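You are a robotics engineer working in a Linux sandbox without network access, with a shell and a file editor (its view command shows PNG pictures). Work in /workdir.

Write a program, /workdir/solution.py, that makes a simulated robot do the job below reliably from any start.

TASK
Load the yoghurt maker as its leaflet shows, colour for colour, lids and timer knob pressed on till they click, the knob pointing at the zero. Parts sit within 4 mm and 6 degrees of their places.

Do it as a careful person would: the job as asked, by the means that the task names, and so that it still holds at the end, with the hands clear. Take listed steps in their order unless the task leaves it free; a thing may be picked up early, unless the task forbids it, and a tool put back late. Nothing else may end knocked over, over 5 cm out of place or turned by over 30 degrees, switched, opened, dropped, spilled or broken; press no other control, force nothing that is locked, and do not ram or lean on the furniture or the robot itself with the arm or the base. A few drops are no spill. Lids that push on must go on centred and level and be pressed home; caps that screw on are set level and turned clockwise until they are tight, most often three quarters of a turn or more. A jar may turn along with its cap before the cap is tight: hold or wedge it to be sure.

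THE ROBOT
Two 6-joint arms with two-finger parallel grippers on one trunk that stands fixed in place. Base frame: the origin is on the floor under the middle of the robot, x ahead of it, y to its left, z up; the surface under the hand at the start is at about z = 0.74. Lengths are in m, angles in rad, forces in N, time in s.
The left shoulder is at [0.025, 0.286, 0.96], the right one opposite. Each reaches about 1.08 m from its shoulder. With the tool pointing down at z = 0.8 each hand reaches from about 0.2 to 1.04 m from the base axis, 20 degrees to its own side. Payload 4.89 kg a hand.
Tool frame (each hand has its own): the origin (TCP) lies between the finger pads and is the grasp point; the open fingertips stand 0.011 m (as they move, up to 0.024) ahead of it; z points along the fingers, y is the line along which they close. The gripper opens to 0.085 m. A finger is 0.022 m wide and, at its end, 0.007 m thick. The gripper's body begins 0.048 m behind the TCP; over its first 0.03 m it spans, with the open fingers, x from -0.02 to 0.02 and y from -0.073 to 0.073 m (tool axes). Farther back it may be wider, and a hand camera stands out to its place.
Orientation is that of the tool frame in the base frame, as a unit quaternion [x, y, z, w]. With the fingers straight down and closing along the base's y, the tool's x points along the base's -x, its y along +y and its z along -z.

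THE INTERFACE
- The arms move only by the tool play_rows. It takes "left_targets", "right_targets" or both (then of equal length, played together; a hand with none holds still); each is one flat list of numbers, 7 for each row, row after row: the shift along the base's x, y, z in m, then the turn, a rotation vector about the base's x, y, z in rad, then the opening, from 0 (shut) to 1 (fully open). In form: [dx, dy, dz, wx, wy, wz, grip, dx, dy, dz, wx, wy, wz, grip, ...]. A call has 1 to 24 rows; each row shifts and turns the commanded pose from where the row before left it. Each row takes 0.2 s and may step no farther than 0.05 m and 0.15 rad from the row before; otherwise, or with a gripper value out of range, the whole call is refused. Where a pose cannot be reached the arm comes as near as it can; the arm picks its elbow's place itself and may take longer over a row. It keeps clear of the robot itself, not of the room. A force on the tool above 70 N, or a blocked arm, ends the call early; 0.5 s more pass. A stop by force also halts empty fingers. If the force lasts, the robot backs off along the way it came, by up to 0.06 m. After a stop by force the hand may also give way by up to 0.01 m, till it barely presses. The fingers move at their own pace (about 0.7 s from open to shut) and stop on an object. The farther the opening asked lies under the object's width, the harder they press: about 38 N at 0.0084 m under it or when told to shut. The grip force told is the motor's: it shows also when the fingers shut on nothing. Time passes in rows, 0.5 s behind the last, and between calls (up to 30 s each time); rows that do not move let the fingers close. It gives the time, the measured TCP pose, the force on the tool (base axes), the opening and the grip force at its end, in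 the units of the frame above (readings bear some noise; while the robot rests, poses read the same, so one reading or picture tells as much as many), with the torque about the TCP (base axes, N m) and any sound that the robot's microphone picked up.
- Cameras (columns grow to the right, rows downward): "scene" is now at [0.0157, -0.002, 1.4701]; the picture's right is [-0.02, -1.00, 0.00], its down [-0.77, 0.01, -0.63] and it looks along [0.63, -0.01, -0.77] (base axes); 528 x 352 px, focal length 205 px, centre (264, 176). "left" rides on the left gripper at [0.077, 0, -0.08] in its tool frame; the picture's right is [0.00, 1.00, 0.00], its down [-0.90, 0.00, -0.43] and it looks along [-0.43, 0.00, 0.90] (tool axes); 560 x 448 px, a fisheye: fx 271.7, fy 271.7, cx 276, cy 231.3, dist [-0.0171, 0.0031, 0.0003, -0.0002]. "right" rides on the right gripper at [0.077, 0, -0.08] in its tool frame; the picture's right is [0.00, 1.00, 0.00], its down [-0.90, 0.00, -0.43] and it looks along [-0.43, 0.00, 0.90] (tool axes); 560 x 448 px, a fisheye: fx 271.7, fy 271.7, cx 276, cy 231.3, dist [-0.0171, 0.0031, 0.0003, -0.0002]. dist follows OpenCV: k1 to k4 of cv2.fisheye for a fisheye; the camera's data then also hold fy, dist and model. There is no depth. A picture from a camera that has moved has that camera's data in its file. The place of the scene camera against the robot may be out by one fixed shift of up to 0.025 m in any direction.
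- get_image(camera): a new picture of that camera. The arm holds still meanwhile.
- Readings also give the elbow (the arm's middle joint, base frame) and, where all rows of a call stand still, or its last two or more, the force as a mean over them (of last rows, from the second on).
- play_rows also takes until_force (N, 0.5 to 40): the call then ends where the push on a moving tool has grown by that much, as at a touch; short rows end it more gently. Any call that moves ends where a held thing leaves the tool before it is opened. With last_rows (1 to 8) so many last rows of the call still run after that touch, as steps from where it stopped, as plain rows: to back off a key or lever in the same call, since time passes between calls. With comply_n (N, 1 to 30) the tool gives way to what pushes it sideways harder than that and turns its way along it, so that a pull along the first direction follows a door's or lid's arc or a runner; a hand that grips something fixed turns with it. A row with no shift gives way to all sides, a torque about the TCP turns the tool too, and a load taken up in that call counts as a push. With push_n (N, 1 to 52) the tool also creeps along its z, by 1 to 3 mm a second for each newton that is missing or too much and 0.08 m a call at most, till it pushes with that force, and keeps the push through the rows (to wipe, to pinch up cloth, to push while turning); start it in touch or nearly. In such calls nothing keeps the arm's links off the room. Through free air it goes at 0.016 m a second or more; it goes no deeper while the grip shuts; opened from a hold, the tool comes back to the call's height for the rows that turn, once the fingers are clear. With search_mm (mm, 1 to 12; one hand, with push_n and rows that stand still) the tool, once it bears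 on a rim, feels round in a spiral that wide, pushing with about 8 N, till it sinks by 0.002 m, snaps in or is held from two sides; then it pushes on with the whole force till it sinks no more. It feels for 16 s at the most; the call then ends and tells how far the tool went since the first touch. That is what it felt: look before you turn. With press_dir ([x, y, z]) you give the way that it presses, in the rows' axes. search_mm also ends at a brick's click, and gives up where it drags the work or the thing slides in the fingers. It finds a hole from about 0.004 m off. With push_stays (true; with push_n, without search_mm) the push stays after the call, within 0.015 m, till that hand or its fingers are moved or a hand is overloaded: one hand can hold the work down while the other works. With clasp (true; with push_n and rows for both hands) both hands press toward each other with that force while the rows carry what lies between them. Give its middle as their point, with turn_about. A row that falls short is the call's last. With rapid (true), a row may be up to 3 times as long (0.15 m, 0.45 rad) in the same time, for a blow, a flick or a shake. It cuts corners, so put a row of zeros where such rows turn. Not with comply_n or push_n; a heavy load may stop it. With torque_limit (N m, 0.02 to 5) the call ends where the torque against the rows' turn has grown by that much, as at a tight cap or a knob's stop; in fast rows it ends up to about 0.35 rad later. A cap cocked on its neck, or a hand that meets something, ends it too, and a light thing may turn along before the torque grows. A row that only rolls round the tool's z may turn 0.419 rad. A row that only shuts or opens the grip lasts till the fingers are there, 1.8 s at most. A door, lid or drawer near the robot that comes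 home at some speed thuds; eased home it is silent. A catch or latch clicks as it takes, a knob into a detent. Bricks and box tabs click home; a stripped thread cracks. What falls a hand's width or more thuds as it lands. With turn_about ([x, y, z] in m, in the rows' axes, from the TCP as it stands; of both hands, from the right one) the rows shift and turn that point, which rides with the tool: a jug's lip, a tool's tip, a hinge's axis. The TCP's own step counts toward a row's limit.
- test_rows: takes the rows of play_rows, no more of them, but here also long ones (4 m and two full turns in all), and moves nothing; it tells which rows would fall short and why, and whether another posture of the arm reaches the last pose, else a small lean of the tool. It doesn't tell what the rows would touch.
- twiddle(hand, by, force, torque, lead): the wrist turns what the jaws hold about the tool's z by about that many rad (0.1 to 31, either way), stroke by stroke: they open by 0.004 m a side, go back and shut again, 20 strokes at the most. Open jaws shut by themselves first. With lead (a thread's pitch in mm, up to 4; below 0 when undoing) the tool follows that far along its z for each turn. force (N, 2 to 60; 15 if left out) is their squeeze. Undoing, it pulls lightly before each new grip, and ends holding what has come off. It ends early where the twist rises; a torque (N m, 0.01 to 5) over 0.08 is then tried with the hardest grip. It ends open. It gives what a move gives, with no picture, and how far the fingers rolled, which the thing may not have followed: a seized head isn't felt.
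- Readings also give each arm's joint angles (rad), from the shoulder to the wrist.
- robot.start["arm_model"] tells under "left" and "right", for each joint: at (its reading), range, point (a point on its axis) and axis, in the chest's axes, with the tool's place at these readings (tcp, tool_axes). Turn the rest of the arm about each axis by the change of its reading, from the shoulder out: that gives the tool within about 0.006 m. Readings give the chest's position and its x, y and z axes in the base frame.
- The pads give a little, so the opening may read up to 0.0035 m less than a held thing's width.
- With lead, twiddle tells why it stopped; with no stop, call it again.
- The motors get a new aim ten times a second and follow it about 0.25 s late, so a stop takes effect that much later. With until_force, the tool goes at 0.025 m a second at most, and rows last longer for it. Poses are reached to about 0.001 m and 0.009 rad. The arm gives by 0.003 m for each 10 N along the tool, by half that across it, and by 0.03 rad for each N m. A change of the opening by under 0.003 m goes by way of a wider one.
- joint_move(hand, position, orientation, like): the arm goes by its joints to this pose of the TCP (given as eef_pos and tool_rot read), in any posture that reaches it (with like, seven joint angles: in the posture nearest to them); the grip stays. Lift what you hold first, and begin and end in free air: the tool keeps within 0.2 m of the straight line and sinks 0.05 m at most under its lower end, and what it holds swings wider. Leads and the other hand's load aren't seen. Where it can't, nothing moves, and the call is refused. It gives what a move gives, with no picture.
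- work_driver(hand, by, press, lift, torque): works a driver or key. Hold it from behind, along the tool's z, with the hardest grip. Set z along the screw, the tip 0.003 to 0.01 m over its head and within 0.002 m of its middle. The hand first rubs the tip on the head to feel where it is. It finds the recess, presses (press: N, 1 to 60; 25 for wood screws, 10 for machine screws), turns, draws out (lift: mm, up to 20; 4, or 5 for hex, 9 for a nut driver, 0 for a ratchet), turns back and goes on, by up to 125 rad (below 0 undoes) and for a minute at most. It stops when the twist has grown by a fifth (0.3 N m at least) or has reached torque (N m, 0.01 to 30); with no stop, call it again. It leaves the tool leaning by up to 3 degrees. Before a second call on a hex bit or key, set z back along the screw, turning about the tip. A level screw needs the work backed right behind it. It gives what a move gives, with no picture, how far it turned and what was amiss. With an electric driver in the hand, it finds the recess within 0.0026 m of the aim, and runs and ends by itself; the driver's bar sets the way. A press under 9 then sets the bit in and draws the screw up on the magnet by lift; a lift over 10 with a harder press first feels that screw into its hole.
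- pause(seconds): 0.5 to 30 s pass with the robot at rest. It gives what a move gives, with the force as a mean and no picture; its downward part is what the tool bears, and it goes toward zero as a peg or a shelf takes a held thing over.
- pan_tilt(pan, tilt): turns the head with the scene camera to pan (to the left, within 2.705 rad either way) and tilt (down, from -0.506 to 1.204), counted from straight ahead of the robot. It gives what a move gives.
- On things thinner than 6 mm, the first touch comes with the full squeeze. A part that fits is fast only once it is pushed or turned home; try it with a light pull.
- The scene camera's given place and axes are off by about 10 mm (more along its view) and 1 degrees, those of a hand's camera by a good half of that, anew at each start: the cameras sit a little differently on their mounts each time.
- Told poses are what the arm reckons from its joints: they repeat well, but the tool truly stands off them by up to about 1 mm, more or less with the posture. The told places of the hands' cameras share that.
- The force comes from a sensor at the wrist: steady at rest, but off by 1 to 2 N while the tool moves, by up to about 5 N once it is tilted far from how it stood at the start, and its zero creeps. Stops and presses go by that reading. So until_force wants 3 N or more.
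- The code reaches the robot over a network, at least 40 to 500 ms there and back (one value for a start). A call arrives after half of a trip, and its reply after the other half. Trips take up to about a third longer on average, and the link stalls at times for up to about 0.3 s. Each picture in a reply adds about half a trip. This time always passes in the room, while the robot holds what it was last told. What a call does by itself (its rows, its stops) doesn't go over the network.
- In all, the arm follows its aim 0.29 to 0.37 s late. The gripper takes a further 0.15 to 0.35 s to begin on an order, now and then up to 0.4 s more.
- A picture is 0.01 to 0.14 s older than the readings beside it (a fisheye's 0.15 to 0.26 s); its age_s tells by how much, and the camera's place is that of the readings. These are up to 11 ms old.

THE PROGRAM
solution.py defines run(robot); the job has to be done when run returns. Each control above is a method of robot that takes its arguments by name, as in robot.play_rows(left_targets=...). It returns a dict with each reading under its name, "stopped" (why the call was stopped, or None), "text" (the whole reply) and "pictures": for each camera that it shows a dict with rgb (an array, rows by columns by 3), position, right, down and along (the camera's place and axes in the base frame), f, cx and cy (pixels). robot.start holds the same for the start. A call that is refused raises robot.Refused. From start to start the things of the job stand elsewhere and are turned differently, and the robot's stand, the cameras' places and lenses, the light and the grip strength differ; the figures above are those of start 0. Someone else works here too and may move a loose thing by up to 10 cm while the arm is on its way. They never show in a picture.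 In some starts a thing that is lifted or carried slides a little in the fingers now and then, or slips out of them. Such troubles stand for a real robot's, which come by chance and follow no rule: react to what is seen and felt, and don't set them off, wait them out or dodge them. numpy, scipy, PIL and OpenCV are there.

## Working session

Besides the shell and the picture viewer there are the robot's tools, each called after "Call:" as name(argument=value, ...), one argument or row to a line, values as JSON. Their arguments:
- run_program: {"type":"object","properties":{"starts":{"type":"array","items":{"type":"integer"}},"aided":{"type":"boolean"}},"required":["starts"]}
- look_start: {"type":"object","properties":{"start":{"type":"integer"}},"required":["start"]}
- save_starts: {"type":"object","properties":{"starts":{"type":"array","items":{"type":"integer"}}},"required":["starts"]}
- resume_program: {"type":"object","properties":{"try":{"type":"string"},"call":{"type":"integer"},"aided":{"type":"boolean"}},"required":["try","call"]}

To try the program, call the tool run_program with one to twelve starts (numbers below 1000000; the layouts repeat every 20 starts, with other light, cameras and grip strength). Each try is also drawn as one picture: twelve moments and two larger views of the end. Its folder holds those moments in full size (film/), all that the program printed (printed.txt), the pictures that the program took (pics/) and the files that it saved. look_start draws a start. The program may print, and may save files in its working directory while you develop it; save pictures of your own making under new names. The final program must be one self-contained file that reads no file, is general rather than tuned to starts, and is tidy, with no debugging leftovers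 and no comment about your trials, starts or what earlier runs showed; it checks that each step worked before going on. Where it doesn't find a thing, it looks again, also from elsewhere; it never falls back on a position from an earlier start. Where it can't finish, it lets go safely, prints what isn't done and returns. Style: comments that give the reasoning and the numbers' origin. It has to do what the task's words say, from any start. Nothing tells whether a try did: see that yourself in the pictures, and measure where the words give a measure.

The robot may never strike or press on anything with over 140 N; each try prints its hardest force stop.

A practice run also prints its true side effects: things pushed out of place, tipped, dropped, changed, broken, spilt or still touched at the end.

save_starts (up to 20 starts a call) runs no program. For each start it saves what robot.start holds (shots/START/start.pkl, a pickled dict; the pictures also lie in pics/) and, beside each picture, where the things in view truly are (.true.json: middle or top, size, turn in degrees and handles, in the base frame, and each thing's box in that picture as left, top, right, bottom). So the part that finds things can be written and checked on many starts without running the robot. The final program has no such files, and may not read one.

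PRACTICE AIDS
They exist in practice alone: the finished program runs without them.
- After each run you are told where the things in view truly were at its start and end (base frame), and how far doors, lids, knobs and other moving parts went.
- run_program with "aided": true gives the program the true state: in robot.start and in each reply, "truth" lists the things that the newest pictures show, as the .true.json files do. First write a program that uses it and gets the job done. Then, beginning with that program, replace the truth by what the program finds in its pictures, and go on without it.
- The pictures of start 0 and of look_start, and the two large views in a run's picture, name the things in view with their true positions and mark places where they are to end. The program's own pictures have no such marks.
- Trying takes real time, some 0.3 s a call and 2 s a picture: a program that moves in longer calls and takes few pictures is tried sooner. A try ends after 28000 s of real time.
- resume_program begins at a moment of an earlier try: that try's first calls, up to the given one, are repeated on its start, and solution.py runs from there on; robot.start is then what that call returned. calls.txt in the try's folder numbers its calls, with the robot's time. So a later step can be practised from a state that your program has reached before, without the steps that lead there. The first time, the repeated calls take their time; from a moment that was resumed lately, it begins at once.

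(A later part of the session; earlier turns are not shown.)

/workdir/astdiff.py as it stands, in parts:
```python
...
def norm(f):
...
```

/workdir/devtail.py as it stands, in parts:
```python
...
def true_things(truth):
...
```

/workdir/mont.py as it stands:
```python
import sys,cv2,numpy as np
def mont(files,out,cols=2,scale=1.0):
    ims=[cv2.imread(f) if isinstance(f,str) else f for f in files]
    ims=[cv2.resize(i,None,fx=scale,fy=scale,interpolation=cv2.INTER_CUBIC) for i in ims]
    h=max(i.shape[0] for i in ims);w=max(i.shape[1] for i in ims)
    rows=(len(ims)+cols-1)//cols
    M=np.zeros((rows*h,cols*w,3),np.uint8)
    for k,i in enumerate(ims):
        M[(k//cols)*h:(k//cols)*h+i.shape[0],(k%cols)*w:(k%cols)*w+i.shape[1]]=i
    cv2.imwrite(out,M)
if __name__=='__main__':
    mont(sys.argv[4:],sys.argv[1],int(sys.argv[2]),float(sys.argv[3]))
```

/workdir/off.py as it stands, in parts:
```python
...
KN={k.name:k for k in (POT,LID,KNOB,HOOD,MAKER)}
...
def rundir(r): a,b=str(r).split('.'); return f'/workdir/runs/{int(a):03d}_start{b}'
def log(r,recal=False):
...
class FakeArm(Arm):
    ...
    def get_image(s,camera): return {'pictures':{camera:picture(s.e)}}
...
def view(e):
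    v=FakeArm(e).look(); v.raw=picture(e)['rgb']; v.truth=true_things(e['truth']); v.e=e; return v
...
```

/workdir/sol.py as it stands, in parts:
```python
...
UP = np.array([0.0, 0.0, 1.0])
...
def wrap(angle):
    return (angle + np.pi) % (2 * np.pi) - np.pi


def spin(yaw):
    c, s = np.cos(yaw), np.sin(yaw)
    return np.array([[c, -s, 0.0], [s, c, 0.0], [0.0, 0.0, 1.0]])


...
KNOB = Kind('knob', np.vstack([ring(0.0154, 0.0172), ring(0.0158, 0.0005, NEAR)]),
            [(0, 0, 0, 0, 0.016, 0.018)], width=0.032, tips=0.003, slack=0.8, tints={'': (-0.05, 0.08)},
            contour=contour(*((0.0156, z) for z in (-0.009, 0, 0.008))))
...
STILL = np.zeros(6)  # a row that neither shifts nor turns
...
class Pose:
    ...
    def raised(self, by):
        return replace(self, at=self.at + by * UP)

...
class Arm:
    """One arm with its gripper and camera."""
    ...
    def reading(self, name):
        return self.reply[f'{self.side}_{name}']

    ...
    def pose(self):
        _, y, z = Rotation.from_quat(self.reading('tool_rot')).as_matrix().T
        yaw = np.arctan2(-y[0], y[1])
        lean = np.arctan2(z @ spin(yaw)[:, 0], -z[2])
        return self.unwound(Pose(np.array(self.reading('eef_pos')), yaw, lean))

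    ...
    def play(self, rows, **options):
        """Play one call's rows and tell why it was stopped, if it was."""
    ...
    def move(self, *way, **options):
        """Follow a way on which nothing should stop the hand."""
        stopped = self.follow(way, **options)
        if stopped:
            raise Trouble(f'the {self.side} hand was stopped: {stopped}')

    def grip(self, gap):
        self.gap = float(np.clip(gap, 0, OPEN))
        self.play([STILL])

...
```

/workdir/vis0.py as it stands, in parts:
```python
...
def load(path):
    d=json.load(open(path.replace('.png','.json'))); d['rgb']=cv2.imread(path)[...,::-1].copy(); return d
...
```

Call:
run_program(
  starts=[104,105,106,107,108,109],
  aided=true,
)

```text
start 104: the program ran to its end; ended at 1019 s after 472 calls; force stops 0; side effects: none; picture: runs/031_start104/film.png
truly, at the start (base frame, m): pink yoghurt pot middle [0.597, 0.226, 0.773], turned 3.0 degrees; brown yoghurt pot middle [0.442, 0.032, 0.773], turned 5.0 degrees; white yoghurt pot middle [0.344, 0.071, 0.773], turned -125.0 degrees; pink yoghurt pot middle [0.665, 0.331, 0.773], turned 22.0 degrees; brown yoghurt pot middle [0.49, 0.103, 0.773], turned 119.0 degrees; white yoghurt pot middle [0.409, 0.145, 0.773], turned -160.0 degrees; clear hood middle [0.801, 0.125, 0.79], turned 137.0 degrees; red pot lid middle [0.893, -0.219, 0.747], turned 30.0 degrees; brown pot lid middle [0.836, -0.309, 0.747], turned 159.0 degrees; blue pot lid middle [0.705, -0.253, 0.747], turned -120.0 degrees; red pot lid middle [0.769, -0.356, 0.747], turned -131.0 degrees; brown pot lid middle [0.84, -0.1, 0.747], turned 161.0 degrees; blue pot lid middle [0.953, -0.024, 0.747], turned -53.0 degrees; timer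 knob middle [1.003, -0.079, 0.749], turned -138.0 degrees; yoghurt maker middle [0.636, -0.029, 0.761], turned -45.0 degrees
truly, at the end (base frame, m): pink yoghurt pot middle [0.578, 0.015, 0.793], turned 149.0 degrees; brown yoghurt pot middle [0.629, -0.035, 0.793], turned -90.0 degrees; white yoghurt pot middle [0.68, -0.086, 0.793], turned 100.0 degrees; pink yoghurt pot middle [0.629, 0.067, 0.793], turned 127.0 degrees; brown yoghurt pot middle [0.68, 0.015, 0.793], turned 115.0 degrees; white yoghurt pot middle [0.731, -0.035, 0.793], turned 142.0 degrees; clear hood middle [0.655, -0.01, 0.81], turned 135.0 degrees; red pot lid middle [0.629, 0.067, 0.823], turned 135.0 degrees; brown pot lid middle [0.68, 0.015, 0.823], turned 155.0 degrees; blue pot lid middle [0.731, -0.035, 0.823], turned -144.0 degrees; red pot lid middle [0.578, 0.015, 0.823], turned 55.0 degrees; brown pot lid middle [0.629, -0.035, 0.823], turned 57.0 degrees; blue pot lid middle [0.68, -0.086, 0.823], turned -159.0 degrees; timer knob middle [0.613, -0.129, 0.78], turned -45.0 degrees
truly, parts that move: pizza box lid flap turns from 90 (shut) to 0 (open) degrees: 0 at the start, 0 to 0 on the way, 0 at the end; pizza box left lid wing turns from 90 (shut) to 0 (open) degrees: 0 at the start, 0 to 0 on the way, 0 at the end; pizza box right lid wing turns from 90 (shut) to 0 (open) degrees: 0 at the start, 0 to 0 on the way, 0 at the end; pizza box lid turns from 90 (shut) to 0 (open) degrees: 0 at the start, 0 to 0 on the way, 0 at the end
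Trouble on the way to putting in the white pot: the white pot is not where it should be.
slid 6 pink pot [ -0.8   0.5 -16.6] 1
Trouble on the way to putting in the hood: the left hand was stopped: stopped in row 9 (left hand): the held thing left the tool; the commanded pose is now the measured one.
The yoghurt maker is loaded.
done 14 calls 472 pics 97 fails 0 wall 683 cpu 36

start 105: the program ran to its end; ended at 711 s after 351 calls; force stops 0; side effects: none; picture: runs/031_start105/film.png
truly, at the start (base frame, m): pink yoghurt pot middle [0.536, 0.131, 0.773], turned -70.0 degrees; brown yoghurt pot middle [0.459, 0.061, 0.773], turned -69.0 degrees; white yoghurt pot middle [0.391, 0.112, 0.773], turned -119.0 degrees; pink yoghurt pot middle [0.591, 0.201, 0.773], turned 51.0 degrees; brown yoghurt pot middle [0.525, 0.255, 0.773], turned 123.0 degrees; white yoghurt pot middle [0.314, 0.038, 0.773], turned -165.0 degrees; clear hood middle [0.751, 0.09, 0.79], turned 137.0 degrees; red pot lid middle [0.779, -0.119, 0.747], turned 56.0 degrees; brown pot lid middle [0.761, -0.297, 0.747], turned 150.0 degrees; blue pot lid middle [0.662, -0.284, 0.747], turned 55.0 degrees; red pot lid middle [0.8, -0.377, 0.747], turned -33.0 degrees; brown pot lid middle [0.725, -0.198, 0.747], turned 163.0 degrees; blue pot lid middle [0.876, -0.235, 0.747], turned -1.0 degrees; timer knob middle [0.862, -0.142, 0.749], turned 167.0 degrees; yoghurt maker leaflet middle [0.95, 0.197, 0.873], turned -44.0 degrees; pizza box lid flap middle [0.925, -0.337, 0.741], turned to 0.0 degrees (shut 90.0, open 0.0)
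truly, at the end (base frame, m): pink yoghurt pot middle [0.543, -0.019, 0.793], turned 76.0 degrees; brown yoghurt pot middle [0.594, -0.07, 0.793], turned 160.0 degrees; white yoghurt pot middle [0.696, -0.071, 0.793], turned -114.0 degrees; pink yoghurt pot middle [0.594, 0.032, 0.793], turned 171.0 degrees; brown yoghurt pot middle [0.646, -0.02, 0.793], turned 122.0 degrees; white yoghurt pot middle [0.645, -0.121, 0.793], turned 60.0 degrees; clear hood middle [0.619, -0.045, 0.81], turned 135.0 degrees; red pot lid middle [0.543, -0.019, 0.823], turned 121.0 degrees; brown pot lid middle [0.646, -0.02, 0.823], turned 149.0 degrees; blue pot lid middle [0.696, -0.071, 0.823], turned 36.0 degrees; red pot lid middle [0.594, 0.032, 0.823], turned 82.0 degrees; brown pot lid middle [0.594, -0.07, 0.823], turned 68.0 degrees; blue pot lid middle [0.645, -0.121, 0.823], turned -96.0 degrees; timer knob middle [0.578, -0.165, 0.78], turned -45.0 degrees
truly, parts that move: pizza box lid flap turns from 90 (shut) to 0 (open) degrees: 0 at the start, 0 to 0 on the way, 0 at the end; pizza box left lid wing turns from 90 (shut) to 0 (open) degrees: 0 at the start, 0 to 0 on the way, 0 at the end; pizza box right lid wing turns from 90 (shut) to 0 (open) degrees: 0 at the start, 0 to 0 on the way, 0 at the end; pizza box lid turns from 90 (shut) to 0 (open) degrees: 0 at the start, 0 to 0 on the way, 0 at the end
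The yoghurt maker is loaded.
done 14 calls 351 pics 73 fails 0 wall 514 cpu 25

start 106: the program ran to its end; ended at 727 s after 383 calls; force stops 0; side effects: none; picture: runs/031_start106/film.png
truly, at the start (base frame, m): pink yoghurt pot middle [0.328, 0.243, 0.773], turned -33.0 degrees; brown yoghurt pot middle [0.359, 0.092, 0.773], turned -80.0 degrees; white yoghurt pot middle [0.518, 0.352, 0.773], turned -60.0 degrees; pink yoghurt pot middle [0.466, 0.216, 0.773], turned -137.0 degrees; brown yoghurt pot middle [0.412, 0.269, 0.773], turned -149.0 degrees; white yoghurt pot middle [0.434, 0.146, 0.773], turned 134.0 degrees; clear hood middle [0.716, 0.209, 0.79], turned 132.0 degrees; red pot lid middle [0.806, -0.026, 0.747], turned -56.0 degrees; brown pot lid middle [0.815, -0.141, 0.747], turned 150.0 degrees; blue pot lid middle [0.675, -0.212, 0.747], turned -172.0 degrees; red pot lid middle [0.763, -0.25, 0.747], turned -73.0 degrees; brown pot lid middle [0.69, -0.075, 0.747], turned 116.0 degrees; blue pot lid middle [0.939, -0.056, 0.747], turned 90.0 degrees; timer knob middle [0.916, 0.037, 0.749], turned 82.0 degrees; yoghurt maker leaflet middle [0.859, 0.351, 0.873], turned -45.0 degrees; yoghurt maker middle [0.565, 0.042, 0.761], turned -45.0 degrees
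truly, at the end (base frame, m): pink yoghurt pot middle [0.508, 0.086, 0.793], turned 96.0 degrees; brown yoghurt pot middle [0.61, 0.086, 0.793], turned -56.0 degrees; white yoghurt pot middle [0.66, 0.035, 0.793], turned -90.0 degrees; pink yoghurt pot middle [0.559, 0.138, 0.793], turned 44.0 degrees; brown yoghurt pot middle [0.558, 0.036, 0.793], turned 66.0 degrees; white yoghurt pot middle [0.609, -0.015, 0.793], turned -71.0 degrees; clear hood middle [0.584, 0.06, 0.81], turned 135.0 degrees; red pot lid middle [0.559, 0.138, 0.823], turned 75.0 degrees; brown pot lid middle [0.558, 0.036, 0.823], turned 50.0 degrees; blue pot lid middle [0.66, 0.035, 0.823], turned -157.0 degrees; red pot lid middle [0.508, 0.086, 0.823], turned 102.0 degrees; brown pot lid middle [0.61, 0.086, 0.823], turned 146.0 degrees; blue pot lid middle [0.609, -0.015, 0.823], turned -15.0 degrees; timer knob middle [0.542, -0.059, 0.78], turned -45.0 degrees
truly, parts that move: pizza box lid flap turns from 90 (shut) to 0 (open) degrees: 0 at the start, 0 to 0 on the way, 0 at the end; pizza box left lid wing turns from 90 (shut) to 0 (open) degrees: 0 at the start, 0 to 0 on the way, 0 at the end; pizza box right lid wing turns from 90 (shut) to 0 (open) degrees: 0 at the start, 0 to 0 on the way, 0 at the end; pizza box lid turns from 90 (shut) to 0 (open) degrees: 0 at the start, 0 to 0 on the way, 0 at the end
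The yoghurt maker is loaded.
done 14 calls 383 pics 77 fails 0 wall 547 cpu 29

start 107: the program ran to its end; ended at 851 s after 457 calls; force stops 0; side effects: none; picture: runs/031_start107/film.png
truly, at the start (base frame, m): pink yoghurt pot middle [0.456, 0.12, 0.773], turned -174.0 degrees; brown yoghurt pot middle [0.479, 0.01, 0.773], turned -121.0 degrees; white yoghurt pot middle [0.547, 0.195, 0.773], turned 125.0 degrees; pink yoghurt pot middle [0.552, 0.059, 0.773], turned 35.0 degrees; brown yoghurt pot middle [0.637, 0.181, 0.773], turned 42.0 degrees; white yoghurt pot middle [0.655, 0.281, 0.773], turned -144.0 degrees; clear hood middle [0.854, 0.146, 0.79], turned -52.0 degrees; red pot lid middle [0.949, -0.05, 0.747], turned -131.0 degrees; brown pot lid middle [0.905, -0.208, 0.747], turned 31.0 degrees; blue pot lid middle [0.787, -0.244, 0.747], turned 141.0 degrees; red pot lid middle [0.876, -0.329, 0.747], turned 121.0 degrees; brown pot lid middle [0.891, -0.109, 0.747], turned 148.0 degrees; blue pot lid middle [1.008, -0.102, 0.747], turned 148.0 degrees; timer knob middle [1.045, 0.034, 0.749], turned 67.0 degrees; yoghurt maker middle [0.706, -0.029, 0.761], turned -45.0 degrees
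truly, at the end (base frame, m): pink yoghurt pot middle [0.7, 0.066, 0.793], turned -104.0 degrees; brown yoghurt pot middle [0.7, -0.035, 0.793], turned 114.0 degrees; white yoghurt pot middle [0.802, -0.035, 0.793], turned 64.0 degrees; pink yoghurt pot middle [0.649, 0.015, 0.793], turned -150.0 degrees; brown yoghurt pot middle [0.751, 0.016, 0.793], turned 3.0 degrees; white yoghurt pot middle [0.752, -0.086, 0.793], turned 125.0 degrees; clear hood middle [0.726, -0.011, 0.81], turned -45.0 degrees; red pot lid middle [0.649, 0.015, 0.823], turned 44.0 degrees; brown pot lid middle [0.751, 0.016, 0.823], turned 26.0 degrees; blue pot lid middle [0.802, -0.035, 0.823], turned 117.0 degrees; red pot lid middle [0.7, 0.066, 0.823], turned -126.0 degrees; brown pot lid middle [0.7, -0.035, 0.823], turned 49.0 degrees; blue pot lid middle [0.752, -0.086, 0.823], turned 48.0 degrees; timer knob middle [0.684, -0.129, 0.78], turned -44.0 degrees
truly, parts that move: pizza box lid flap turns from 90 (shut) to 0 (open) degrees: 0 at the start, 0 to 0 on the way, 0 at the end; pizza box left lid wing turns from 90 (shut) to 0 (open) degrees: 0 at the start, 0 to 0 on the way, 0 at the end; pizza box right lid wing turns from 90 (shut) to 0 (open) degrees: 0 at the start, 0 to 0 on the way, 0 at the end
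Trouble on the way to putting in the pink pot: the left hand was stopped: stopped in row 10 (left hand): the force on the tool changed by as much as was asked; the commanded pose now lies on the row's line, as far along as the tool got.
The yoghurt maker is loaded.
done 14 calls 457 pics 90 fails 0 wall 603 cpu 38

start 108: the program ran to its end; ended at 821 s after 385 calls; force stops 0; side effects: none; picture: runs/031_start108/film.png
truly, at the start (base frame, m): pink yoghurt pot middle [0.367, 0.108, 0.773], turned -171.0 degrees; brown yoghurt pot middle [0.46, 0.066, 0.773], turned 159.0 degrees; white yoghurt pot middle [0.577, 0.313, 0.773], turned -66.0 degrees; pink yoghurt pot middle [0.519, 0.223, 0.773], turned 140.0 degrees; brown yoghurt pot middle [0.619, 0.215, 0.773], turned -34.0 degrees; white yoghurt pot middle [0.542, 0.128, 0.773], turned 95.0 degrees; clear hood middle [0.764, 0.1, 0.79], turned 135.0 degrees; red pot lid middle [0.783, -0.253, 0.747], turned 143.0 degrees; brown pot lid middle [0.844, -0.18, 0.747], turned 119.0 degrees; blue pot lid middle [0.66, -0.24, 0.747], turned 132.0 degrees; red pot lid middle [0.774, -0.375, 0.747], turned 114.0 degrees; brown pot lid middle [0.728, -0.172, 0.747], turned 132.0 degrees; blue pot lid middle [0.953, -0.118, 0.747], turned 30.0 degrees; timer knob middle [0.9, 0.016, 0.749], turned 77.0 degrees; yoghurt maker middle [0.6, -0.064, 0.761], turned -45.0 degrees; yoghurt maker leaflet middle [0.951, 0.188, 0.873], turned -45.0 degrees
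truly, at the end (base frame, m): pink yoghurt pot middle [0.543, -0.02, 0.793], turned -31.0 degrees; brown yoghurt pot middle [0.645, -0.02, 0.793], turned 179.0 degrees; white yoghurt pot middle [0.696, -0.071, 0.793], turned -91.0 degrees; pink yoghurt pot middle [0.594, 0.031, 0.793], turned -101.0 degrees; brown yoghurt pot middle [0.594, -0.07, 0.793], turned -120.0 degrees; white yoghurt pot middle [0.645, -0.121, 0.793], turned 6.0 degrees; clear hood middle [0.619, -0.046, 0.81], turned 135.0 degrees; red pot lid middle [0.543, -0.02, 0.823], turned -41.0 degrees; brown pot lid middle [0.645, -0.02, 0.823], turned 110.0 degrees; blue pot lid middle [0.696, -0.071, 0.823], turned 132.0 degrees; red pot lid middle [0.594, 0.031, 0.823], turned -130.0 degrees; brown pot lid middle [0.594, -0.07, 0.823], turned 62.0 degrees; blue pot lid middle [0.645, -0.121, 0.823], turned -71.0 degrees; timer knob middle [0.578, -0.165, 0.78], turned -45.0 degrees
truly, parts that move: pizza box lid flap turns from 90 (shut) to 0 (open) degrees: 0 at the start, 0 to 0 on the way, 0 at the end; pizza box left lid wing turns from 90 (shut) to 0 (open) degrees: 0 at the start, 0 to 0 on the way, 0 at the end; pizza box right lid wing turns from 90 (shut) to 0 (open) degrees: 0 at the start, 0 to 0 on the way, 0 at the end
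The yoghurt maker is loaded.
done 14 calls 385 pics 77 fails 0 wall 586 cpu 28

start 109: the program ran to its end; ended at 923 s after 428 calls; force stops 0; side effects: none; picture: runs/031_start109/film.png
truly, at the start (base frame, m): pink yoghurt pot middle [0.597, 0.106, 0.773], turned 58.0 degrees; brown yoghurt pot middle [0.445, 0.015, 0.773], turned -171.0 degrees; white yoghurt pot middle [0.475, 0.115, 0.773], turned 124.0 degrees; pink yoghurt pot middle [0.642, 0.255, 0.773], turned -76.0 degrees; brown yoghurt pot middle [0.508, 0.19, 0.773], turned -30.0 degrees; white yoghurt pot middle [0.533, 0.065, 0.773], turned 143.0 degrees; clear hood middle [0.835, 0.1, 0.79], turned 135.0 degrees; red pot lid middle [0.902, -0.134, 0.747], turned -162.0 degrees; brown pot lid middle [0.938, -0.255, 0.747], turned 117.0 degrees; blue pot lid middle [0.719, -0.266, 0.747], turned 98.0 degrees; red pot lid middle [0.793, -0.322, 0.747], turned -116.0 degrees; brown pot lid middle [0.814, -0.194, 0.747], turned 167.0 degrees; blue pot lid middle [0.995, -0.073, 0.747], turned 117.0 degrees; timer knob middle [0.932, -0.016, 0.749], turned 134.0 degrees; yoghurt maker leaflet middle [0.929, 0.286, 0.873], turned -44.0 degrees; yoghurt maker middle [0.671, -0.064, 0.761], turned -45.0 degrees
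truly, at the end (base frame, m): pink yoghurt pot middle [0.613, -0.02, 0.793], turned -106.0 degrees; brown yoghurt pot middle [0.716, -0.019, 0.793], turned -141.0 degrees; white yoghurt pot middle [0.715, -0.121, 0.793], turned 63.0 degrees; pink yoghurt pot middle [0.665, 0.031, 0.793], turned 34.0 degrees; brown yoghurt pot middle [0.664, -0.071, 0.793], turned -165.0 degrees; white yoghurt pot middle [0.766, -0.071, 0.793], turned 133.0 degrees; clear hood middle [0.689, -0.045, 0.81], turned 135.0 degrees; red pot lid middle [0.613, -0.02, 0.823], turned 8.0 degrees; brown pot lid middle [0.664, -0.071, 0.823], turned 27.0 degrees; blue pot lid middle [0.766, -0.071, 0.823], turned 83.0 degrees; red pot lid middle [0.665, 0.031, 0.823], turned -5.0 degrees; brown pot lid middle [0.716, -0.019, 0.823], turned 162.0 degrees; blue pot lid middle [0.715, -0.121, 0.823], turned 18.0 degrees; timer knob middle [0.648, -0.165, 0.78], turned -38.0 degrees
truly, parts that move: pizza box lid flap turns from 90 (shut) to 0 (open) degrees: 0 at the start, 0 to 0 on the way, 0 at the end; pizza box left lid wing turns from 90 (shut) to 0 (open) degrees: 0 at the start, 0 to 0 on the way, 0 at the end; pizza box lid turns from 90 (shut) to 0 (open) degrees: 0 at the start, 0 to 0 on the way, 0 at the end; pizza box right lid wing turns from 90 (shut) to 0 (open) degrees: 0 at the start, 0 to 0 on the way, 0 at the end
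Trouble on the way to putting in the white pot: the white pot is not where it should be.
Not done: the knob points 7 degrees off the zero.
done 14 calls 428 pics 87 fails 1 wall 601 cpu 32
```

```bash
cd /workdir; sed -n '/===== 12/,/===== 13/p' runs/031_start109/trace.txt | cut -c1-215; echo; grep -n FAIL runs/031_start109/trace.txt; grep -h "push_n" runs/031*/trace.txt | cut -c1-200; echo; grep -B7 -A6 -m1 "pick.*stopped" runs/031_start107/trace.txt | cut -c1-200
```

```text
   # ===== 12 knob
366 t=777 r grip/pick/shift rows=1 [] pos=[0.7152, -0.1214, 0.8901] F=[0.5, 0.3, -0.4] gap=0.0456 0.1 q=[0.2 1.4 2.  1.6 1.8]  
368 t=782 r travel/pick/shift rows=15 [] pos=[0.9328, -0.0296, 0.8897] F=[-1.7, -0.2, 0.5] gap=0.0456 0.0 q=[0.1 0.5 1.8 0.7 1.7]  
   # refind knob prior-true [ 0.2 -1.   0. ] -0.9deg est-true [-0.5 -1.3  0. ] 0.4deg tilt 0 share 1.00
370 t=784 r pick/shift/bring_near rows=2 [] pos=[0.9318, -0.0296, 0.8898] F=[-1.5, 0.1, 0.5] gap=0.0456 0.2 q=[0.1 0.5 1.8 0.7 1.7]  
371 t=790 r pick/shift/bring_near rows=14 [('until_force', 6)] pos=[0.9319, -0.0296, 0.7668] F=[-1.7, 0.2, 0.8] gap=0.0456 0.2 q=[0.1 0.5 2.  0.7 1.7]  
   # refind knob prior-true [-0.5 -1.3  0. ] 0.4deg est-true [ 0.4 -0.8  0. ] -0.2deg tilt 0 share 0.40
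373 t=792 r grip/close_on/pick rows=1 [] pos=[0.9319, -0.0296, 0.7669] F=[-1.9, -0.1, 1.1] gap=0.032 41.4 q=[0.1 0.5 2.  0.7 1.7]  
374 t=794 r pick/shift/bring_near rows=3 [] pos=[0.9319, -0.0294, 0.7817] F=[-1.8, -0.2, 0.3] gap=0.032 41.6 q=[0.1 0.5 2.  0.7 1.7]  
376 t=798 r travel/set_down/shift rows=15 [] pos=[0.859, -0.1581, 0.7887] F=[-1.7, 0.1, 0.5] gap=0.032 42.5 q=[-0.1  1.1  2.1  0.7  1.5]  
377 t=801 r set_down/shift/bring_near rows=11 [('until_force', 4)] pos=[0.8591, -0.158, 0.7669] F=[-2.0, 0.3, 1.3] gap=0.032 41.5 q=[-0.1  1.1  2.1  0.7  1.5] stopped in row 11 (right hand): the force on the tool ch
378 t=803 r grip/release/set_down rows=1 [] pos=[0.8591, -0.158, 0.7669] F=[-2.3, 0.3, 0.8] gap=0.0404 0.1 q=[-0.1  1.1  2.1  0.7  1.5]  
379 t=806 r release/set_down/shift rows=8 [] pos=[0.8589, -0.1581, 0.8897] F=[-1.8, 0.2, 0.0] gap=0.0404 0.1 q=[-0.1  1.1  1.9  0.7  1.5]  
380 t=807 r grip/pick/do rows=1 [] pos=[0.859, -0.1581, 0.8896] F=[-1.7, -0.1, 0.3] gap=0.0464 0.1 q=[-0.1  1.1  1.9  0.7  1.5]  
382 t=814 r travel/pick/do rows=24 [] pos=[0.6286, -0.2293, 0.8898] F=[0.5, 0.1, 0.1] gap=0.0464 0.1 q=[0.1 1.8 2.2 1.6 0.5]  
383 t=819 r travel/pick/do rows=24 [] pos=[0.8234, -0.1589, 0.8898] F=[0.0, -0.2, 0.2] gap=0.0464 0.1 q=[ 0.2  1.   1.8  1.6 -1. ]  
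384 t=821 r travel/pick/do rows=4 [] pos=[0.858, -0.1464, 0.8902] F=[0.0, 0.2, -0.3] gap=0.0464 0.0 q=[ 0.2  0.8  1.8  1.6 -1. ]  
   # refind knob prior-true [-0.1 -0.2  0. ] -0.4deg est-true [-0.1  0.1  0. ] -0.4deg tilt 0 share 0.91
386 t=823 r pick/do/do rows=2 [] pos=[0.8593, -0.1454, 0.8903] F=[0.1, 0.0, -0.1] gap=0.0464 0.0 q=[ 0.2  0.8  1.7  1.6 -1. ]  
387 t=829 r pick/do/do rows=14 [('until_force', 6)] pos=[0.8596, -0.146, 0.7672] F=[0.7, 0.2, 0.0] gap=0.0464 0.0 q=[ 0.2  0.9  2.   1.6 -1. ]  
   # refind knob prior-true [-0.1  0.1  0. ] -0.4deg est-true [0.3 0.  0. ] -0.2deg tilt 0 share 0.63
389 t=832 r grip/close_on/pick rows=1 [] pos=[0.8596, -0.146, 0.7673] F=[0.6, 0.1, -0.1] gap=0.032 42.3 q=[ 0.2  0.9  2.   1.6 -1. ]  
390 t=833 r pick/do/do rows=3 [] pos=[0.8597, -0.1467, 0.7823] F=[0.5, 0.0, -0.6] gap=0.032 42.0 q=[ 0.2  0.9  1.9  1.6 -1. ]  
392 t=840 r travel/insert/do rows=24 [] pos=[0.7775, -0.2349, 0.7894] F=[0.9, 0.3, -0.4] gap=0.032 42.0 q=[0.1 1.4 2.2 1.6 1.1]  
393 t=845 r travel/insert/do rows=18 [] pos=[0.6486, -0.1659, 0.8702] F=[0.5, 0.3, -0.5] gap=0.032 41.4 q=[0.2 1.7 2.2 1.6 2.2]  
   # refind knob prior-true [ 0.3 -0.6 -0.1] -1.0deg est-true [ 0.5 -0.4  0.7] -0.9deg tilt 1 share 0.58
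   # maker change [0.7 0.  0. ] -0.1deg est-true [-0.1 -0.5  0. ] -0.0deg
395 t=847 r insert/do/do rows=2 [] pos=[0.6496, -0.166, 0.87] F=[0.2, 0.3, -0.3] gap=0.032 41.9 q=[0.2 1.7 2.2 1.6 2.2]  
396 t=850 r seat/insert/do rows=7 [('until_force', 6)] pos=[0.6487, -0.1652, 0.8124] F=[0.5, 0.1, -0.2] gap=0.0316 42.2 q=[0.2 1.7 2.3 1.6 2.2]  
397 t=853 r seat/insert/do rows=8 [('until_force', 5)] pos=[0.6486, -0.1642, 0.7975] F=[1.8, 3.5, -1.7] gap=0.0316 41.9 q=[0.2 1.7 2.3 1.6 2.2] stopped in row 7 (right hand): the force on the tool changed by as much
398 t=855 r grip/release/insert rows=1 [] pos=[0.6487, -0.1642, 0.7975] F=[0.4, 0.2, 0.0] gap=0.0392 0.0 q=[0.2 1.7 2.3 1.6 2.2]  
399 t=857 r release/insert/do rows=6 [] pos=[0.6491, -0.1651, 0.8906] F=[0.6, 0.2, -0.4] gap=0.0396 0.1 q=[0.2 1.7 2.1 1.6 2.2]  
   # ===== 13 hood

347:   # VISION FAIL load [ 2.1  0.6 -4.2] -0.2deg
393 t=854 r seat/insert/do rows=6 [('push_n', 10), ('comply_n', 2)] pos=[0.6137, -0.1302, 0.7968] F=[0.2, 0.3, 2.2] gap=0.032 34.6 q=[0.3 1.8 2.4 1.6 2.2]  
394 t=856 r seat/insert/do rows=6 [('push_n', 18), ('comply_n', 2)] pos=[0.6136, -0.1296, 0.7959] F=[-0.7, -0.8, 17.0] gap=0.032 35.2 q=[0.3 1.8 2.4 1.6 2.2]  ['heard: snap']
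157 t=283 l seat/insert/do rows=6 [('push_n', 10), ('comply_n', 2)] pos=[0.5588, 0.1378, 0.8402] F=[-2.1, 0.5, 10.5] gap=0.0513 44.8 q=[0.3 1.9 2.3 1.6 2.2]  ['heard: snap']
175 t=316 l seat/insert/do rows=6 [('push_n', 10), ('comply_n', 2)] pos=[0.6105, 0.0868, 0.8398] F=[-2.2, 0.6, 9.4] gap=0.0508 44.4 q=[0.3 1.7 2.2 1.6 0.3]  ['heard: snap']
378 t=690 r seat/insert/do rows=6 [('push_n', 10), ('comply_n', 2)] pos=[0.7523, -0.0862, 0.8399] F=[-3.5, -0.4, 10.6] gap=0.0519 23.7 q=[0.3 1.2 2.  1.6 1.8]  ['heard: snap']
359 t=768 r seat/insert/do rows=6 [('push_n', 10), ('comply_n', 2)] pos=[0.5785, -0.165, 0.7975] F=[-3.0, 1.2, 3.9] gap=0.0317 39.0 q=[0.2 1.9 2.4 1.6 2.5]  ['heard: snap']
177 t=368 r seat/insert/do rows=6 [('push_n', 10), ('comply_n', 2)] pos=[0.7168, -0.0195, 0.8405] F=[-0.1, -1.1, 9.0] gap=0.052 42.0 q=[0.4 1.2 2.  1.6 0.4]  ['heard: snap']
420 t=905 l seat/insert/do rows=2 [('push_n', 10), ('search_mm', 6), ('press_dir', [0, 0, -1])] pos=[0.6885, -0.0455, 0.8693] F=[-0.5, 0.0, 1.4] gap=0.016 42.5 q=[ 0.5  1.2  2.   1.6 -0.3] stopped in 

84 t=145 l travel/look_from/look_from rows=12 [] pos=[0.8368, 0.0495, 0.9704] F=[-1.0, 0.4, -0.6] gap=0.0853 0.2 q=[ 0.3  0.5  1.5  1.6 -0.5]  
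   # survey 8 views; loose 14 done 0
   # ===== 0 pink pot
86 t=152 l grip/pick/do rows=1 [] pos=[0.8368, 0.0496, 0.9704] F=[-0.6, 0.2, 0.2] gap=0.0644 0.1 q=[ 0.3  0.5  1.5  1.6 -0.5]  
88 t=156 l travel/pick/do rows=18 [] pos=[0.5523, 0.058, 0.8895] F=[-0.1, 0.3, -0.4] gap=0.0644 0.1 q=[ 0.4  1.7  2.2  1.6 -0. ]  
   # refind pink pot prior-true [ 0.4 -0.3  0. ] est-true [ 0.3 -0.4  0. ] tilt 0 share 0.94
90 t=158 l pick/do/do rows=2 [] pos=[0.5523, 0.058, 0.8895] F=[-0.2, 0.8, 0.1] gap=0.0644 0.0 q=[ 0.4  1.7  2.2  1.6 -0. ]  
91 t=162 l pick/do/do rows=11 [('until_force', 6)] pos=[0.5522, 0.0594, 0.8022] F=[-0.2, 0.2, -1.4] gap=0.0644 0.1 q=[ 0.4  1.8  2.4  1.6 -0. ] stopped in row 10 (left hand): the force on the tool cha
   # RECOVER
92 t=163 l grip/let_go/take_stock rows=1 [] pos=[0.5522, 0.0591, 0.8023] F=[-1.3, -0.1, -0.4] gap=0.0719 0.0 q=[ 0.4  1.8  2.4  1.6 -0. ]  
93 t=165 l let_go/take_stock/take_stock rows=6 [] pos=[0.5521, 0.0588, 0.8899] F=[-0.6, 0.8, -0.3] gap=0.0725 0.0 q=[ 0.4  1.7  2.2  1.6 -0. ]  
94 t=167 l grip/survey/take_stock rows=1 [] pos=[0.5521, 0.0588, 0.8899] F=[-0.6, 0.7, -0.4] gap=0.0853 0.1 q=[ 0.4  1.7  2.2  1.6 -0. ]  
96 t=170 l travel/look_from/look_from rows=14 [] pos=[0.709, -0.0504, 0.9699] F=[-0.9, 0.0, -1.0] gap=0.0853 0.1 q=[ 0.5  0.9  1.7  1.6 -0.3]  
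99 t=174 l travel/look_from/look_from rows=13 [] pos=[0.575, 0.0698, 0.9704] F=[0.5, -0.4, -0.4] gap=0.0853 0.2 q=[ 0.4  1.6  2.   1.6 -0.4]  
```

```bash
cd /workdir; cat runs/023*/printed.txt | cut -c1-260; cat > kn.py <<'E'

def run(robot):
    robot.start.setdefault('arm_model',{'left':{'point':[[0.06,0.42,0]]},'right':{'point':[[0.06,-0.42,0]]}})
    a=Arm(robot,'right'); a.gap=0.020
    def show(tag):
        t=robot.get_image(camera='right')['truth']; t=t['things'] if isinstance(t,dict) else t
        m=[x for x in t if x['name']=='timer knob'][0]
        print(tag,a.reading('eef_pos'),round(np.degrees(a.pose.yaw),1),a.reading('wrist_force'),a.reading('wrist_torque'),m['centre'],m['yaw'],m.get('tilt'),a.clicked)
    show('start')
    a.grip(0.04); show('open'); a.move(a.pose.raised(0.03),stride=0.02); show('up')
E
python3 - <<'E'
open('/workdir/solution.py','w').write(open('/workdir/sol.py').read()+open('/workdir/kn.py').read())
E
```

```text
offset 8.0
err -7.2 [(np.float64(-37.0), array([ 0.613, -0.2  ,  0.771]))]
stopped in row 3 (right hand): the torque grew by the amount asked; the commanded pose is now the measured one [-0.08, -0.04, -0.1] , 1.0]]
head pan, tilt: [-0.002, 0.885]
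stopped in row 3 (right hand): the torque grew by the amount asked; the commanded pose is now the measured one
err -7.3 [(np.float64(-37.0), array([ 0.613, -0.2  ,  0.771]))]
done 1 calls 115 pics 28 fails 0 wall 133 cpu 12
offset 50.0
the knob did not go home
done 0 calls 108 pics 26 fails 0 wall 127 cpu 12
offset 20.0
err -19.1 [(np.float64(-26.0), array([ 0.578, -0.094,  0.771]))]
stopped in row 2 (right hand): the torque grew by the amount asked; the commanded pose is now the measured one [-0.01, -0.08, -0.66] 0.0, 1.0]]
head pan, tilt: [0.0, 0.885]
stopped in row 2 (right hand): the torque grew by the amount asked; the commanded pose is now the measured one
err -19.5 [(np.float64(-26.0), array([ 0.578, -0.094,  0.771]))]
done 1 calls 130 pics 30 fails 0 wall 157 cpu 14
```

Call:
resume_program(
  try="031_start109",
  call=397,
  aided=true,
)

```text
start 109: the program ran to its end; ended at 858 s after 5 calls; force stops 0; side effects: none; picture: runs/032_start109/film.png
truly, at the start (base frame, m): pink yoghurt pot middle [0.597, 0.106, 0.773], turned 58.0 degrees; brown yoghurt pot middle [0.445, 0.015, 0.773], turned -171.0 degrees; white yoghurt pot middle [0.475, 0.115, 0.773], turned 124.0 degrees; pink yoghurt pot middle [0.642, 0.255, 0.773], turned -76.0 degrees; brown yoghurt pot middle [0.508, 0.19, 0.773], turned -30.0 degrees; white yoghurt pot middle [0.533, 0.065, 0.773], turned 143.0 degrees; clear hood middle [0.835, 0.1, 0.79], turned 135.0 degrees; red pot lid middle [0.902, -0.134, 0.747], turned -162.0 degrees; brown pot lid middle [0.938, -0.255, 0.747], turned 117.0 degrees; blue pot lid middle [0.719, -0.266, 0.747], turned 98.0 degrees; red pot lid middle [0.793, -0.322, 0.747], turned -116.0 degrees; brown pot lid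 middle [0.814, -0.194, 0.747], turned 167.0 degrees; blue pot lid middle [0.995, -0.073, 0.747], turned 117.0 degrees; timer knob middle [0.932, -0.016, 0.749], turned 134.0 degrees; yoghurt maker leaflet middle [0.929, 0.286, 0.873], turned -44.0 degrees; yoghurt maker middle [0.671, -0.064, 0.761], turned -45.0 degrees
truly, at the end (base frame, m): pink yoghurt pot middle [0.613, -0.02, 0.793], turned -106.0 degrees; brown yoghurt pot middle [0.716, -0.019, 0.793], turned -141.0 degrees; white yoghurt pot middle [0.715, -0.121, 0.793], turned 63.0 degrees; pink yoghurt pot middle [0.665, 0.031, 0.793], turned 34.0 degrees; brown yoghurt pot middle [0.664, -0.071, 0.793], turned -165.0 degrees; white yoghurt pot middle [0.766, -0.071, 0.793], turned 133.0 degrees; clear hood middle [0.835, 0.1, 0.79], turned 135.0 degrees; red pot lid middle [0.613, -0.02, 0.823], turned 8.0 degrees; brown pot lid middle [0.664, -0.071, 0.823], turned 27.0 degrees; blue pot lid middle [0.766, -0.071, 0.823], turned 83.0 degrees; red pot lid middle [0.665, 0.031, 0.823], turned -5.0 degrees; brown pot lid middle [0.716, -0.019, 0.823], turned 162.0 degrees; blue pot lid middle [0.715, -0.121, 0.823], turned 18.0 degrees; timer knob middle [0.648, -0.165, 0.78], turned -38.0 degrees; yoghurt maker middle [0.671, -0.064, 0.761], turned -45.0 degrees; pizza box lid flap middle [0.996, -0.337, 0.741], turned to 0.0 degrees (shut 90.0, open 0.0)
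truly, parts that move: pizza box lid flap turns from 90 (shut) to 0 (open) degrees: 0 at the start, 0 to 0 on the way, 0 at the end; pizza box left lid wing turns from 90 (shut) to 0 (open) degrees: 0 at the start, 0 to 0 on the way, 0 at the end; pizza box lid turns from 90 (shut) to 0 (open) degrees: 0 at the start, 0 to 0 on the way, 0 at the end; pizza box right lid wing turns from 90 (shut) to 0 (open) degrees: 0 at the start, 0 to 0 on the way, 0 at the end
start [0.6485, -0.1642, 0.7975] -115.2 [1.8, 3.5, -1.7] [0.11, 0.25, -0.01] [0.648, -0.165, 0.78] -38.0 0 False
open [0.6486, -0.1642, 0.7975] -115.3 [0.5, 0.1, 0.1] [0.0, 0.08, 0.03] [0.648, -0.165, 0.78] -38.0 0 False
up [0.6491, -0.165, 0.828] -114.9 [0.5, 0.4, 0.1] [-0.05, 0.06, 0.0] [0.648, -0.165, 0.78] -38.0 0 False
```

```bash
cd /workdir; python3 - <<'E'
s=open('kn.py').read()
s=s[:s.index("    show('start')")]+'''    show('start')
    for k in range(11):
        a.play([np.array([0,0,-0.0015,0,0,0]),STILL]); show(k)
        if a.clicked: break
'''
open('kn.py','w').write(s)
open('/workdir/solution.py','w').write(open('/workdir/sol.py').read()+s)
E
```

```text
(no output)
```

Call:
resume_program(
  try="031_start109",
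  call=396,
  aided=true,
)

```text
start 109: the program ran to its end; ended at 873 s after 23 calls; force stops 0; side effects: yog dial is still touched; picture: runs/033_start109/film.png
truly, at the start (base frame, m): pink yoghurt pot middle [0.597, 0.106, 0.773], turned 58.0 degrees; brown yoghurt pot middle [0.445, 0.015, 0.773], turned -171.0 degrees; white yoghurt pot middle [0.475, 0.115, 0.773], turned 124.0 degrees; pink yoghurt pot middle [0.642, 0.255, 0.773], turned -76.0 degrees; brown yoghurt pot middle [0.508, 0.19, 0.773], turned -30.0 degrees; white yoghurt pot middle [0.533, 0.065, 0.773], turned 143.0 degrees; clear hood middle [0.835, 0.1, 0.79], turned 135.0 degrees; red pot lid middle [0.902, -0.134, 0.747], turned -162.0 degrees; brown pot lid middle [0.938, -0.255, 0.747], turned 117.0 degrees; blue pot lid middle [0.719, -0.266, 0.747], turned 98.0 degrees; red pot lid middle [0.793, -0.322, 0.747], turned -116.0 degrees; brown pot lid middle [0.814, -0.194, 0.747], turned 167.0 degrees; blue pot lid middle [0.995, -0.073, 0.747], turned 117.0 degrees; timer knob middle [0.932, -0.016, 0.749], turned 134.0 degrees; yoghurt maker leaflet middle [0.929, 0.286, 0.873], turned -44.0 degrees; yoghurt maker middle [0.671, -0.064, 0.761], turned -45.0 degrees
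truly, at the end (base frame, m): pink yoghurt pot middle [0.613, -0.02, 0.793], turned -106.0 degrees; brown yoghurt pot middle [0.716, -0.02, 0.793], turned -141.0 degrees; white yoghurt pot middle [0.715, -0.121, 0.793], turned 63.0 degrees; pink yoghurt pot middle [0.665, 0.031, 0.793], turned 34.0 degrees; brown yoghurt pot middle [0.664, -0.071, 0.793], turned -166.0 degrees; white yoghurt pot middle [0.766, -0.071, 0.793], turned 133.0 degrees; clear hood middle [0.835, 0.1, 0.79], turned 135.0 degrees; red pot lid middle [0.613, -0.02, 0.823], turned 8.0 degrees; brown pot lid middle [0.664, -0.071, 0.823], turned 27.0 degrees; blue pot lid middle [0.766, -0.071, 0.823], turned 83.0 degrees; red pot lid middle [0.665, 0.031, 0.823], turned -5.0 degrees; brown pot lid middle [0.716, -0.02, 0.823], turned 162.0 degrees; blue pot lid middle [0.715, -0.121, 0.823], turned 18.0 degrees; timer knob middle [0.648, -0.165, 0.779], turned -38.0 degrees; yoghurt maker middle [0.671, -0.064, 0.761], turned -45.0 degrees; pizza box lid flap middle [0.996, -0.337, 0.741], turned to 0.0 degrees (shut 90.0, open 0.0)
truly, parts that move: pizza box lid flap turns from 90 (shut) to 0 (open) degrees: 0 at the start, 0 to 0 on the way, 0 at the end; pizza box left lid wing turns from 90 (shut) to 0 (open) degrees: 0 at the start, 0 to 0 on the way, 0 at the end; pizza box lid turns from 90 (shut) to 0 (open) degrees: 0 at the start, 0 to 0 on the way, 0 at the end; pizza box right lid wing turns from 90 (shut) to 0 (open) degrees: 0 at the start, 0 to 0 on the way, 0 at the end
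start [0.6488, -0.1652, 0.8123] -115.2 [0.5, 0.1, -0.2] [0.0, 0.06, 0.04] [0.649, -0.166, 0.794] -38.0 0 False
0 [0.6488, -0.1651, 0.8107] -115.2 [0.4, 0.0, -0.3] [0.01, 0.04, 0.02] [0.649, -0.166, 0.793] -38.0 0 False
1 [0.6489, -0.1652, 0.8098] -115.2 [0.4, 0.2, -0.3] [-0.02, 0.04, 0.02] [0.649, -0.166, 0.792] -38.0 0 False
2 [0.649, -0.1651, 0.8074] -115.2 [0.3, 0.2, 0.1] [-0.02, 0.03, 0.02] [0.649, -0.166, 0.789] -38.0 0 False
3 [0.6486, -0.165, 0.8067] -115.2 [0.1, 0.9, 0.5] [0.01, 0.03, 0.03] [0.649, -0.165, 0.788] -38.0 0 False
4 [0.6488, -0.1647, 0.8046] -115.2 [0.7, 0.6, 0.2] [-0.03, 0.09, 0.03] [0.649, -0.165, 0.786] -38.0 0 False
5 [0.6487, -0.1648, 0.8034] -115.2 [0.5, 0.2, 0.2] [-0.01, 0.06, 0.03] [0.649, -0.165, 0.785] -38.0 0 False
6 [0.6487, -0.1647, 0.8016] -115.2 [0.4, 0.0, 0.4] [-0.01, 0.05, 0.03] [0.649, -0.165, 0.784] -38.0 0 False
7 [0.6488, -0.1647, 0.8006] -115.2 [0.3, 0.6, 0.3] [-0.02, 0.04, 0.04] [0.649, -0.165, 0.783] -38.0 0 False
8 [0.6488, -0.1647, 0.7987] -115.2 [0.4, 0.4, 0.5] [-0.03, 0.05, 0.02] [0.649, -0.165, 0.781] -38.0 0 False
9 [0.6488, -0.1647, 0.7984] -115.2 [0.5, 0.2, 2.3] [0.0, 0.06, 0.03] [0.649, -0.165, 0.78] -38.0 0 False
10 [0.6487, -0.1644, 0.7977] -115.3 [-2.4, 3.0, 5.8] [-0.11, 0.23, -0.07] [0.648, -0.165, 0.779] -38.0 0 True
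```

```bash
cd /workdir; cat > t18.py <<'E'
from off import *
for e in log('31.109'):
    if 365<e['n']<402:
        v=view(e); k=[t for t in v.truth if t.kind is KNOB]
        print(e['n'],e['stack'][0],np.round(e['pose'][0],4),round(np.degrees(e['pose'][1]),1),k and (k[0].at.round(3),round(np.degrees(k[0].yaw)-180),k[0].tilt),'load',e['load'] and round(np.degrees(wrap(e['load'][2]-np.pi)),1),'maker',round(np.degrees(wrap(e['maker'][2])),1))
E
python3 t18.py
```

```text
369 pick [ 0.9328 -0.0296  0.8897] -89.8 (array([ 0.932, -0.016,  0.74 ]), 134, 0) load None maker -45.0
372 pick [ 0.9319 -0.0296  0.7668] -90.4 (array([ 0.932, -0.016,  0.74 ]), 134, 0) load None maker -45.0
385 pick [ 0.858  -0.1464  0.8902] 65.0 (array([ 0.859, -0.145,  0.74 ]), 135, 0) load None maker -45.0
388 pick [ 0.8596 -0.146   0.7672] 65.0 (array([ 0.859, -0.145,  0.74 ]), 135, 0) load None maker -45.0
394 insert [ 0.6486 -0.1659  0.8702] -114.7 (array([ 0.648, -0.166,  0.843]), -44, 1) load -45.0 maker -45.0
400 insert [ 0.6491 -0.1651  0.8906] -114.9 (array([ 0.648, -0.165,  0.771]), -38, 0) load None maker -45.0
```

```bash
cd /workdir; cat > t19.py <<'E'
from off import *
runs=[f'{int(d.split("/")[-1][:3])}.{d.split("start")[-1]}' for d in sorted(glob.glob('runs/01[346]*')+glob.glob('runs/031*'))]
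N=0
for r in runs:
    L=pickle.load(open(rundir(r)+'/log.pkl','rb'))
    for i,e in enumerate(L):
        if e['stack'][0]=='insert' and e['load'] and L[i-1]['stack'][0]=='pick':
            k=KN[e['load'][0]]; p=L[i-1]; N+=1
            def rel(x):
                c=[t for t in true_things(x['truth']) if t.kind is k]
                if not c: return None
                t=min(c,key=lambda t:np.linalg.norm(t.at+k.tips*UP-x['pose'][0])); return (t.at-x['pose'][0])@spin(x['pose'][1]),t.yaw-x['pose'][1],t.tilt
            a,b=rel(p),rel(e)
            if not a or not b: continue
            d=(b[0]-a[0])*1e3; w=np.degrees(wrap(b[1]-a[1]))
            if np.linalg.norm(d)>3 or abs(w)>2.5 or b[2]>2: print(r,len(e['done']),k.name,d.round(),round(w),b[2])
            if k is KNOB:
                end=[t for x in L[i+1:] for t in true_things(x['truth']) if t.kind is KNOB]
print(N,len(runs))
E
python3 t19.py
```

```text
13.5 8 pot [ 0.  1. -1.] -4 0
13.5 12 knob [-0. -0.  0.] -6 1
13.7 3 lid [-0.  0.  1.] -5 1
13.7 6 pot [ 10.   0. -16.] 2 36
14.10 1 pot [ 0.  1. -5.] 2 0
14.10 9 lid [ 0. -1. -0.] 12 1
14.10 12 knob [-0.  1.  0.] -9 0
14.12 0 pot [-1.  0. -5.] -1 0
14.12 7 pot [ 1.  0. -5.] -4 0
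14.13 10 lid [ 0.  2. -3.] 2 1
14.13 11 lid [1. 1. 7.] 3 1
14.13 12 knob [ 1.  0. -0.] 10 1
14.17 8 pot [-0.  1. -1.] 5 0
14.17 12 knob [ 1. -0.  1.] -8 1
14.8 0 pot [ -0.  -2. -15.] -4 0
14.8 1 pot [-1. -2. -0.] 1 9
16.24 3 lid [-1.  0. -0.] 7 1
16.24 12 knob [-0.  1.  1.] 15 0
16.27 8 pot [ 0. -1. -6.] -2 0
16.27 9 lid [-0. -0.  0.] -6 1
16.27 13 hood [-1. -1. -4.] 0 0
16.28 3 lid [-1.  2.  0.] 3 1
31.104 4 lid [-1. -0. -0.] -4 1
31.104 6 pot [  1.  -2. -17.] 1 1
31.109 0 pot [-0.  0. -1.] -5 0
31.109 3 lid [-0. -1.  0.] -4 1
292 22
```

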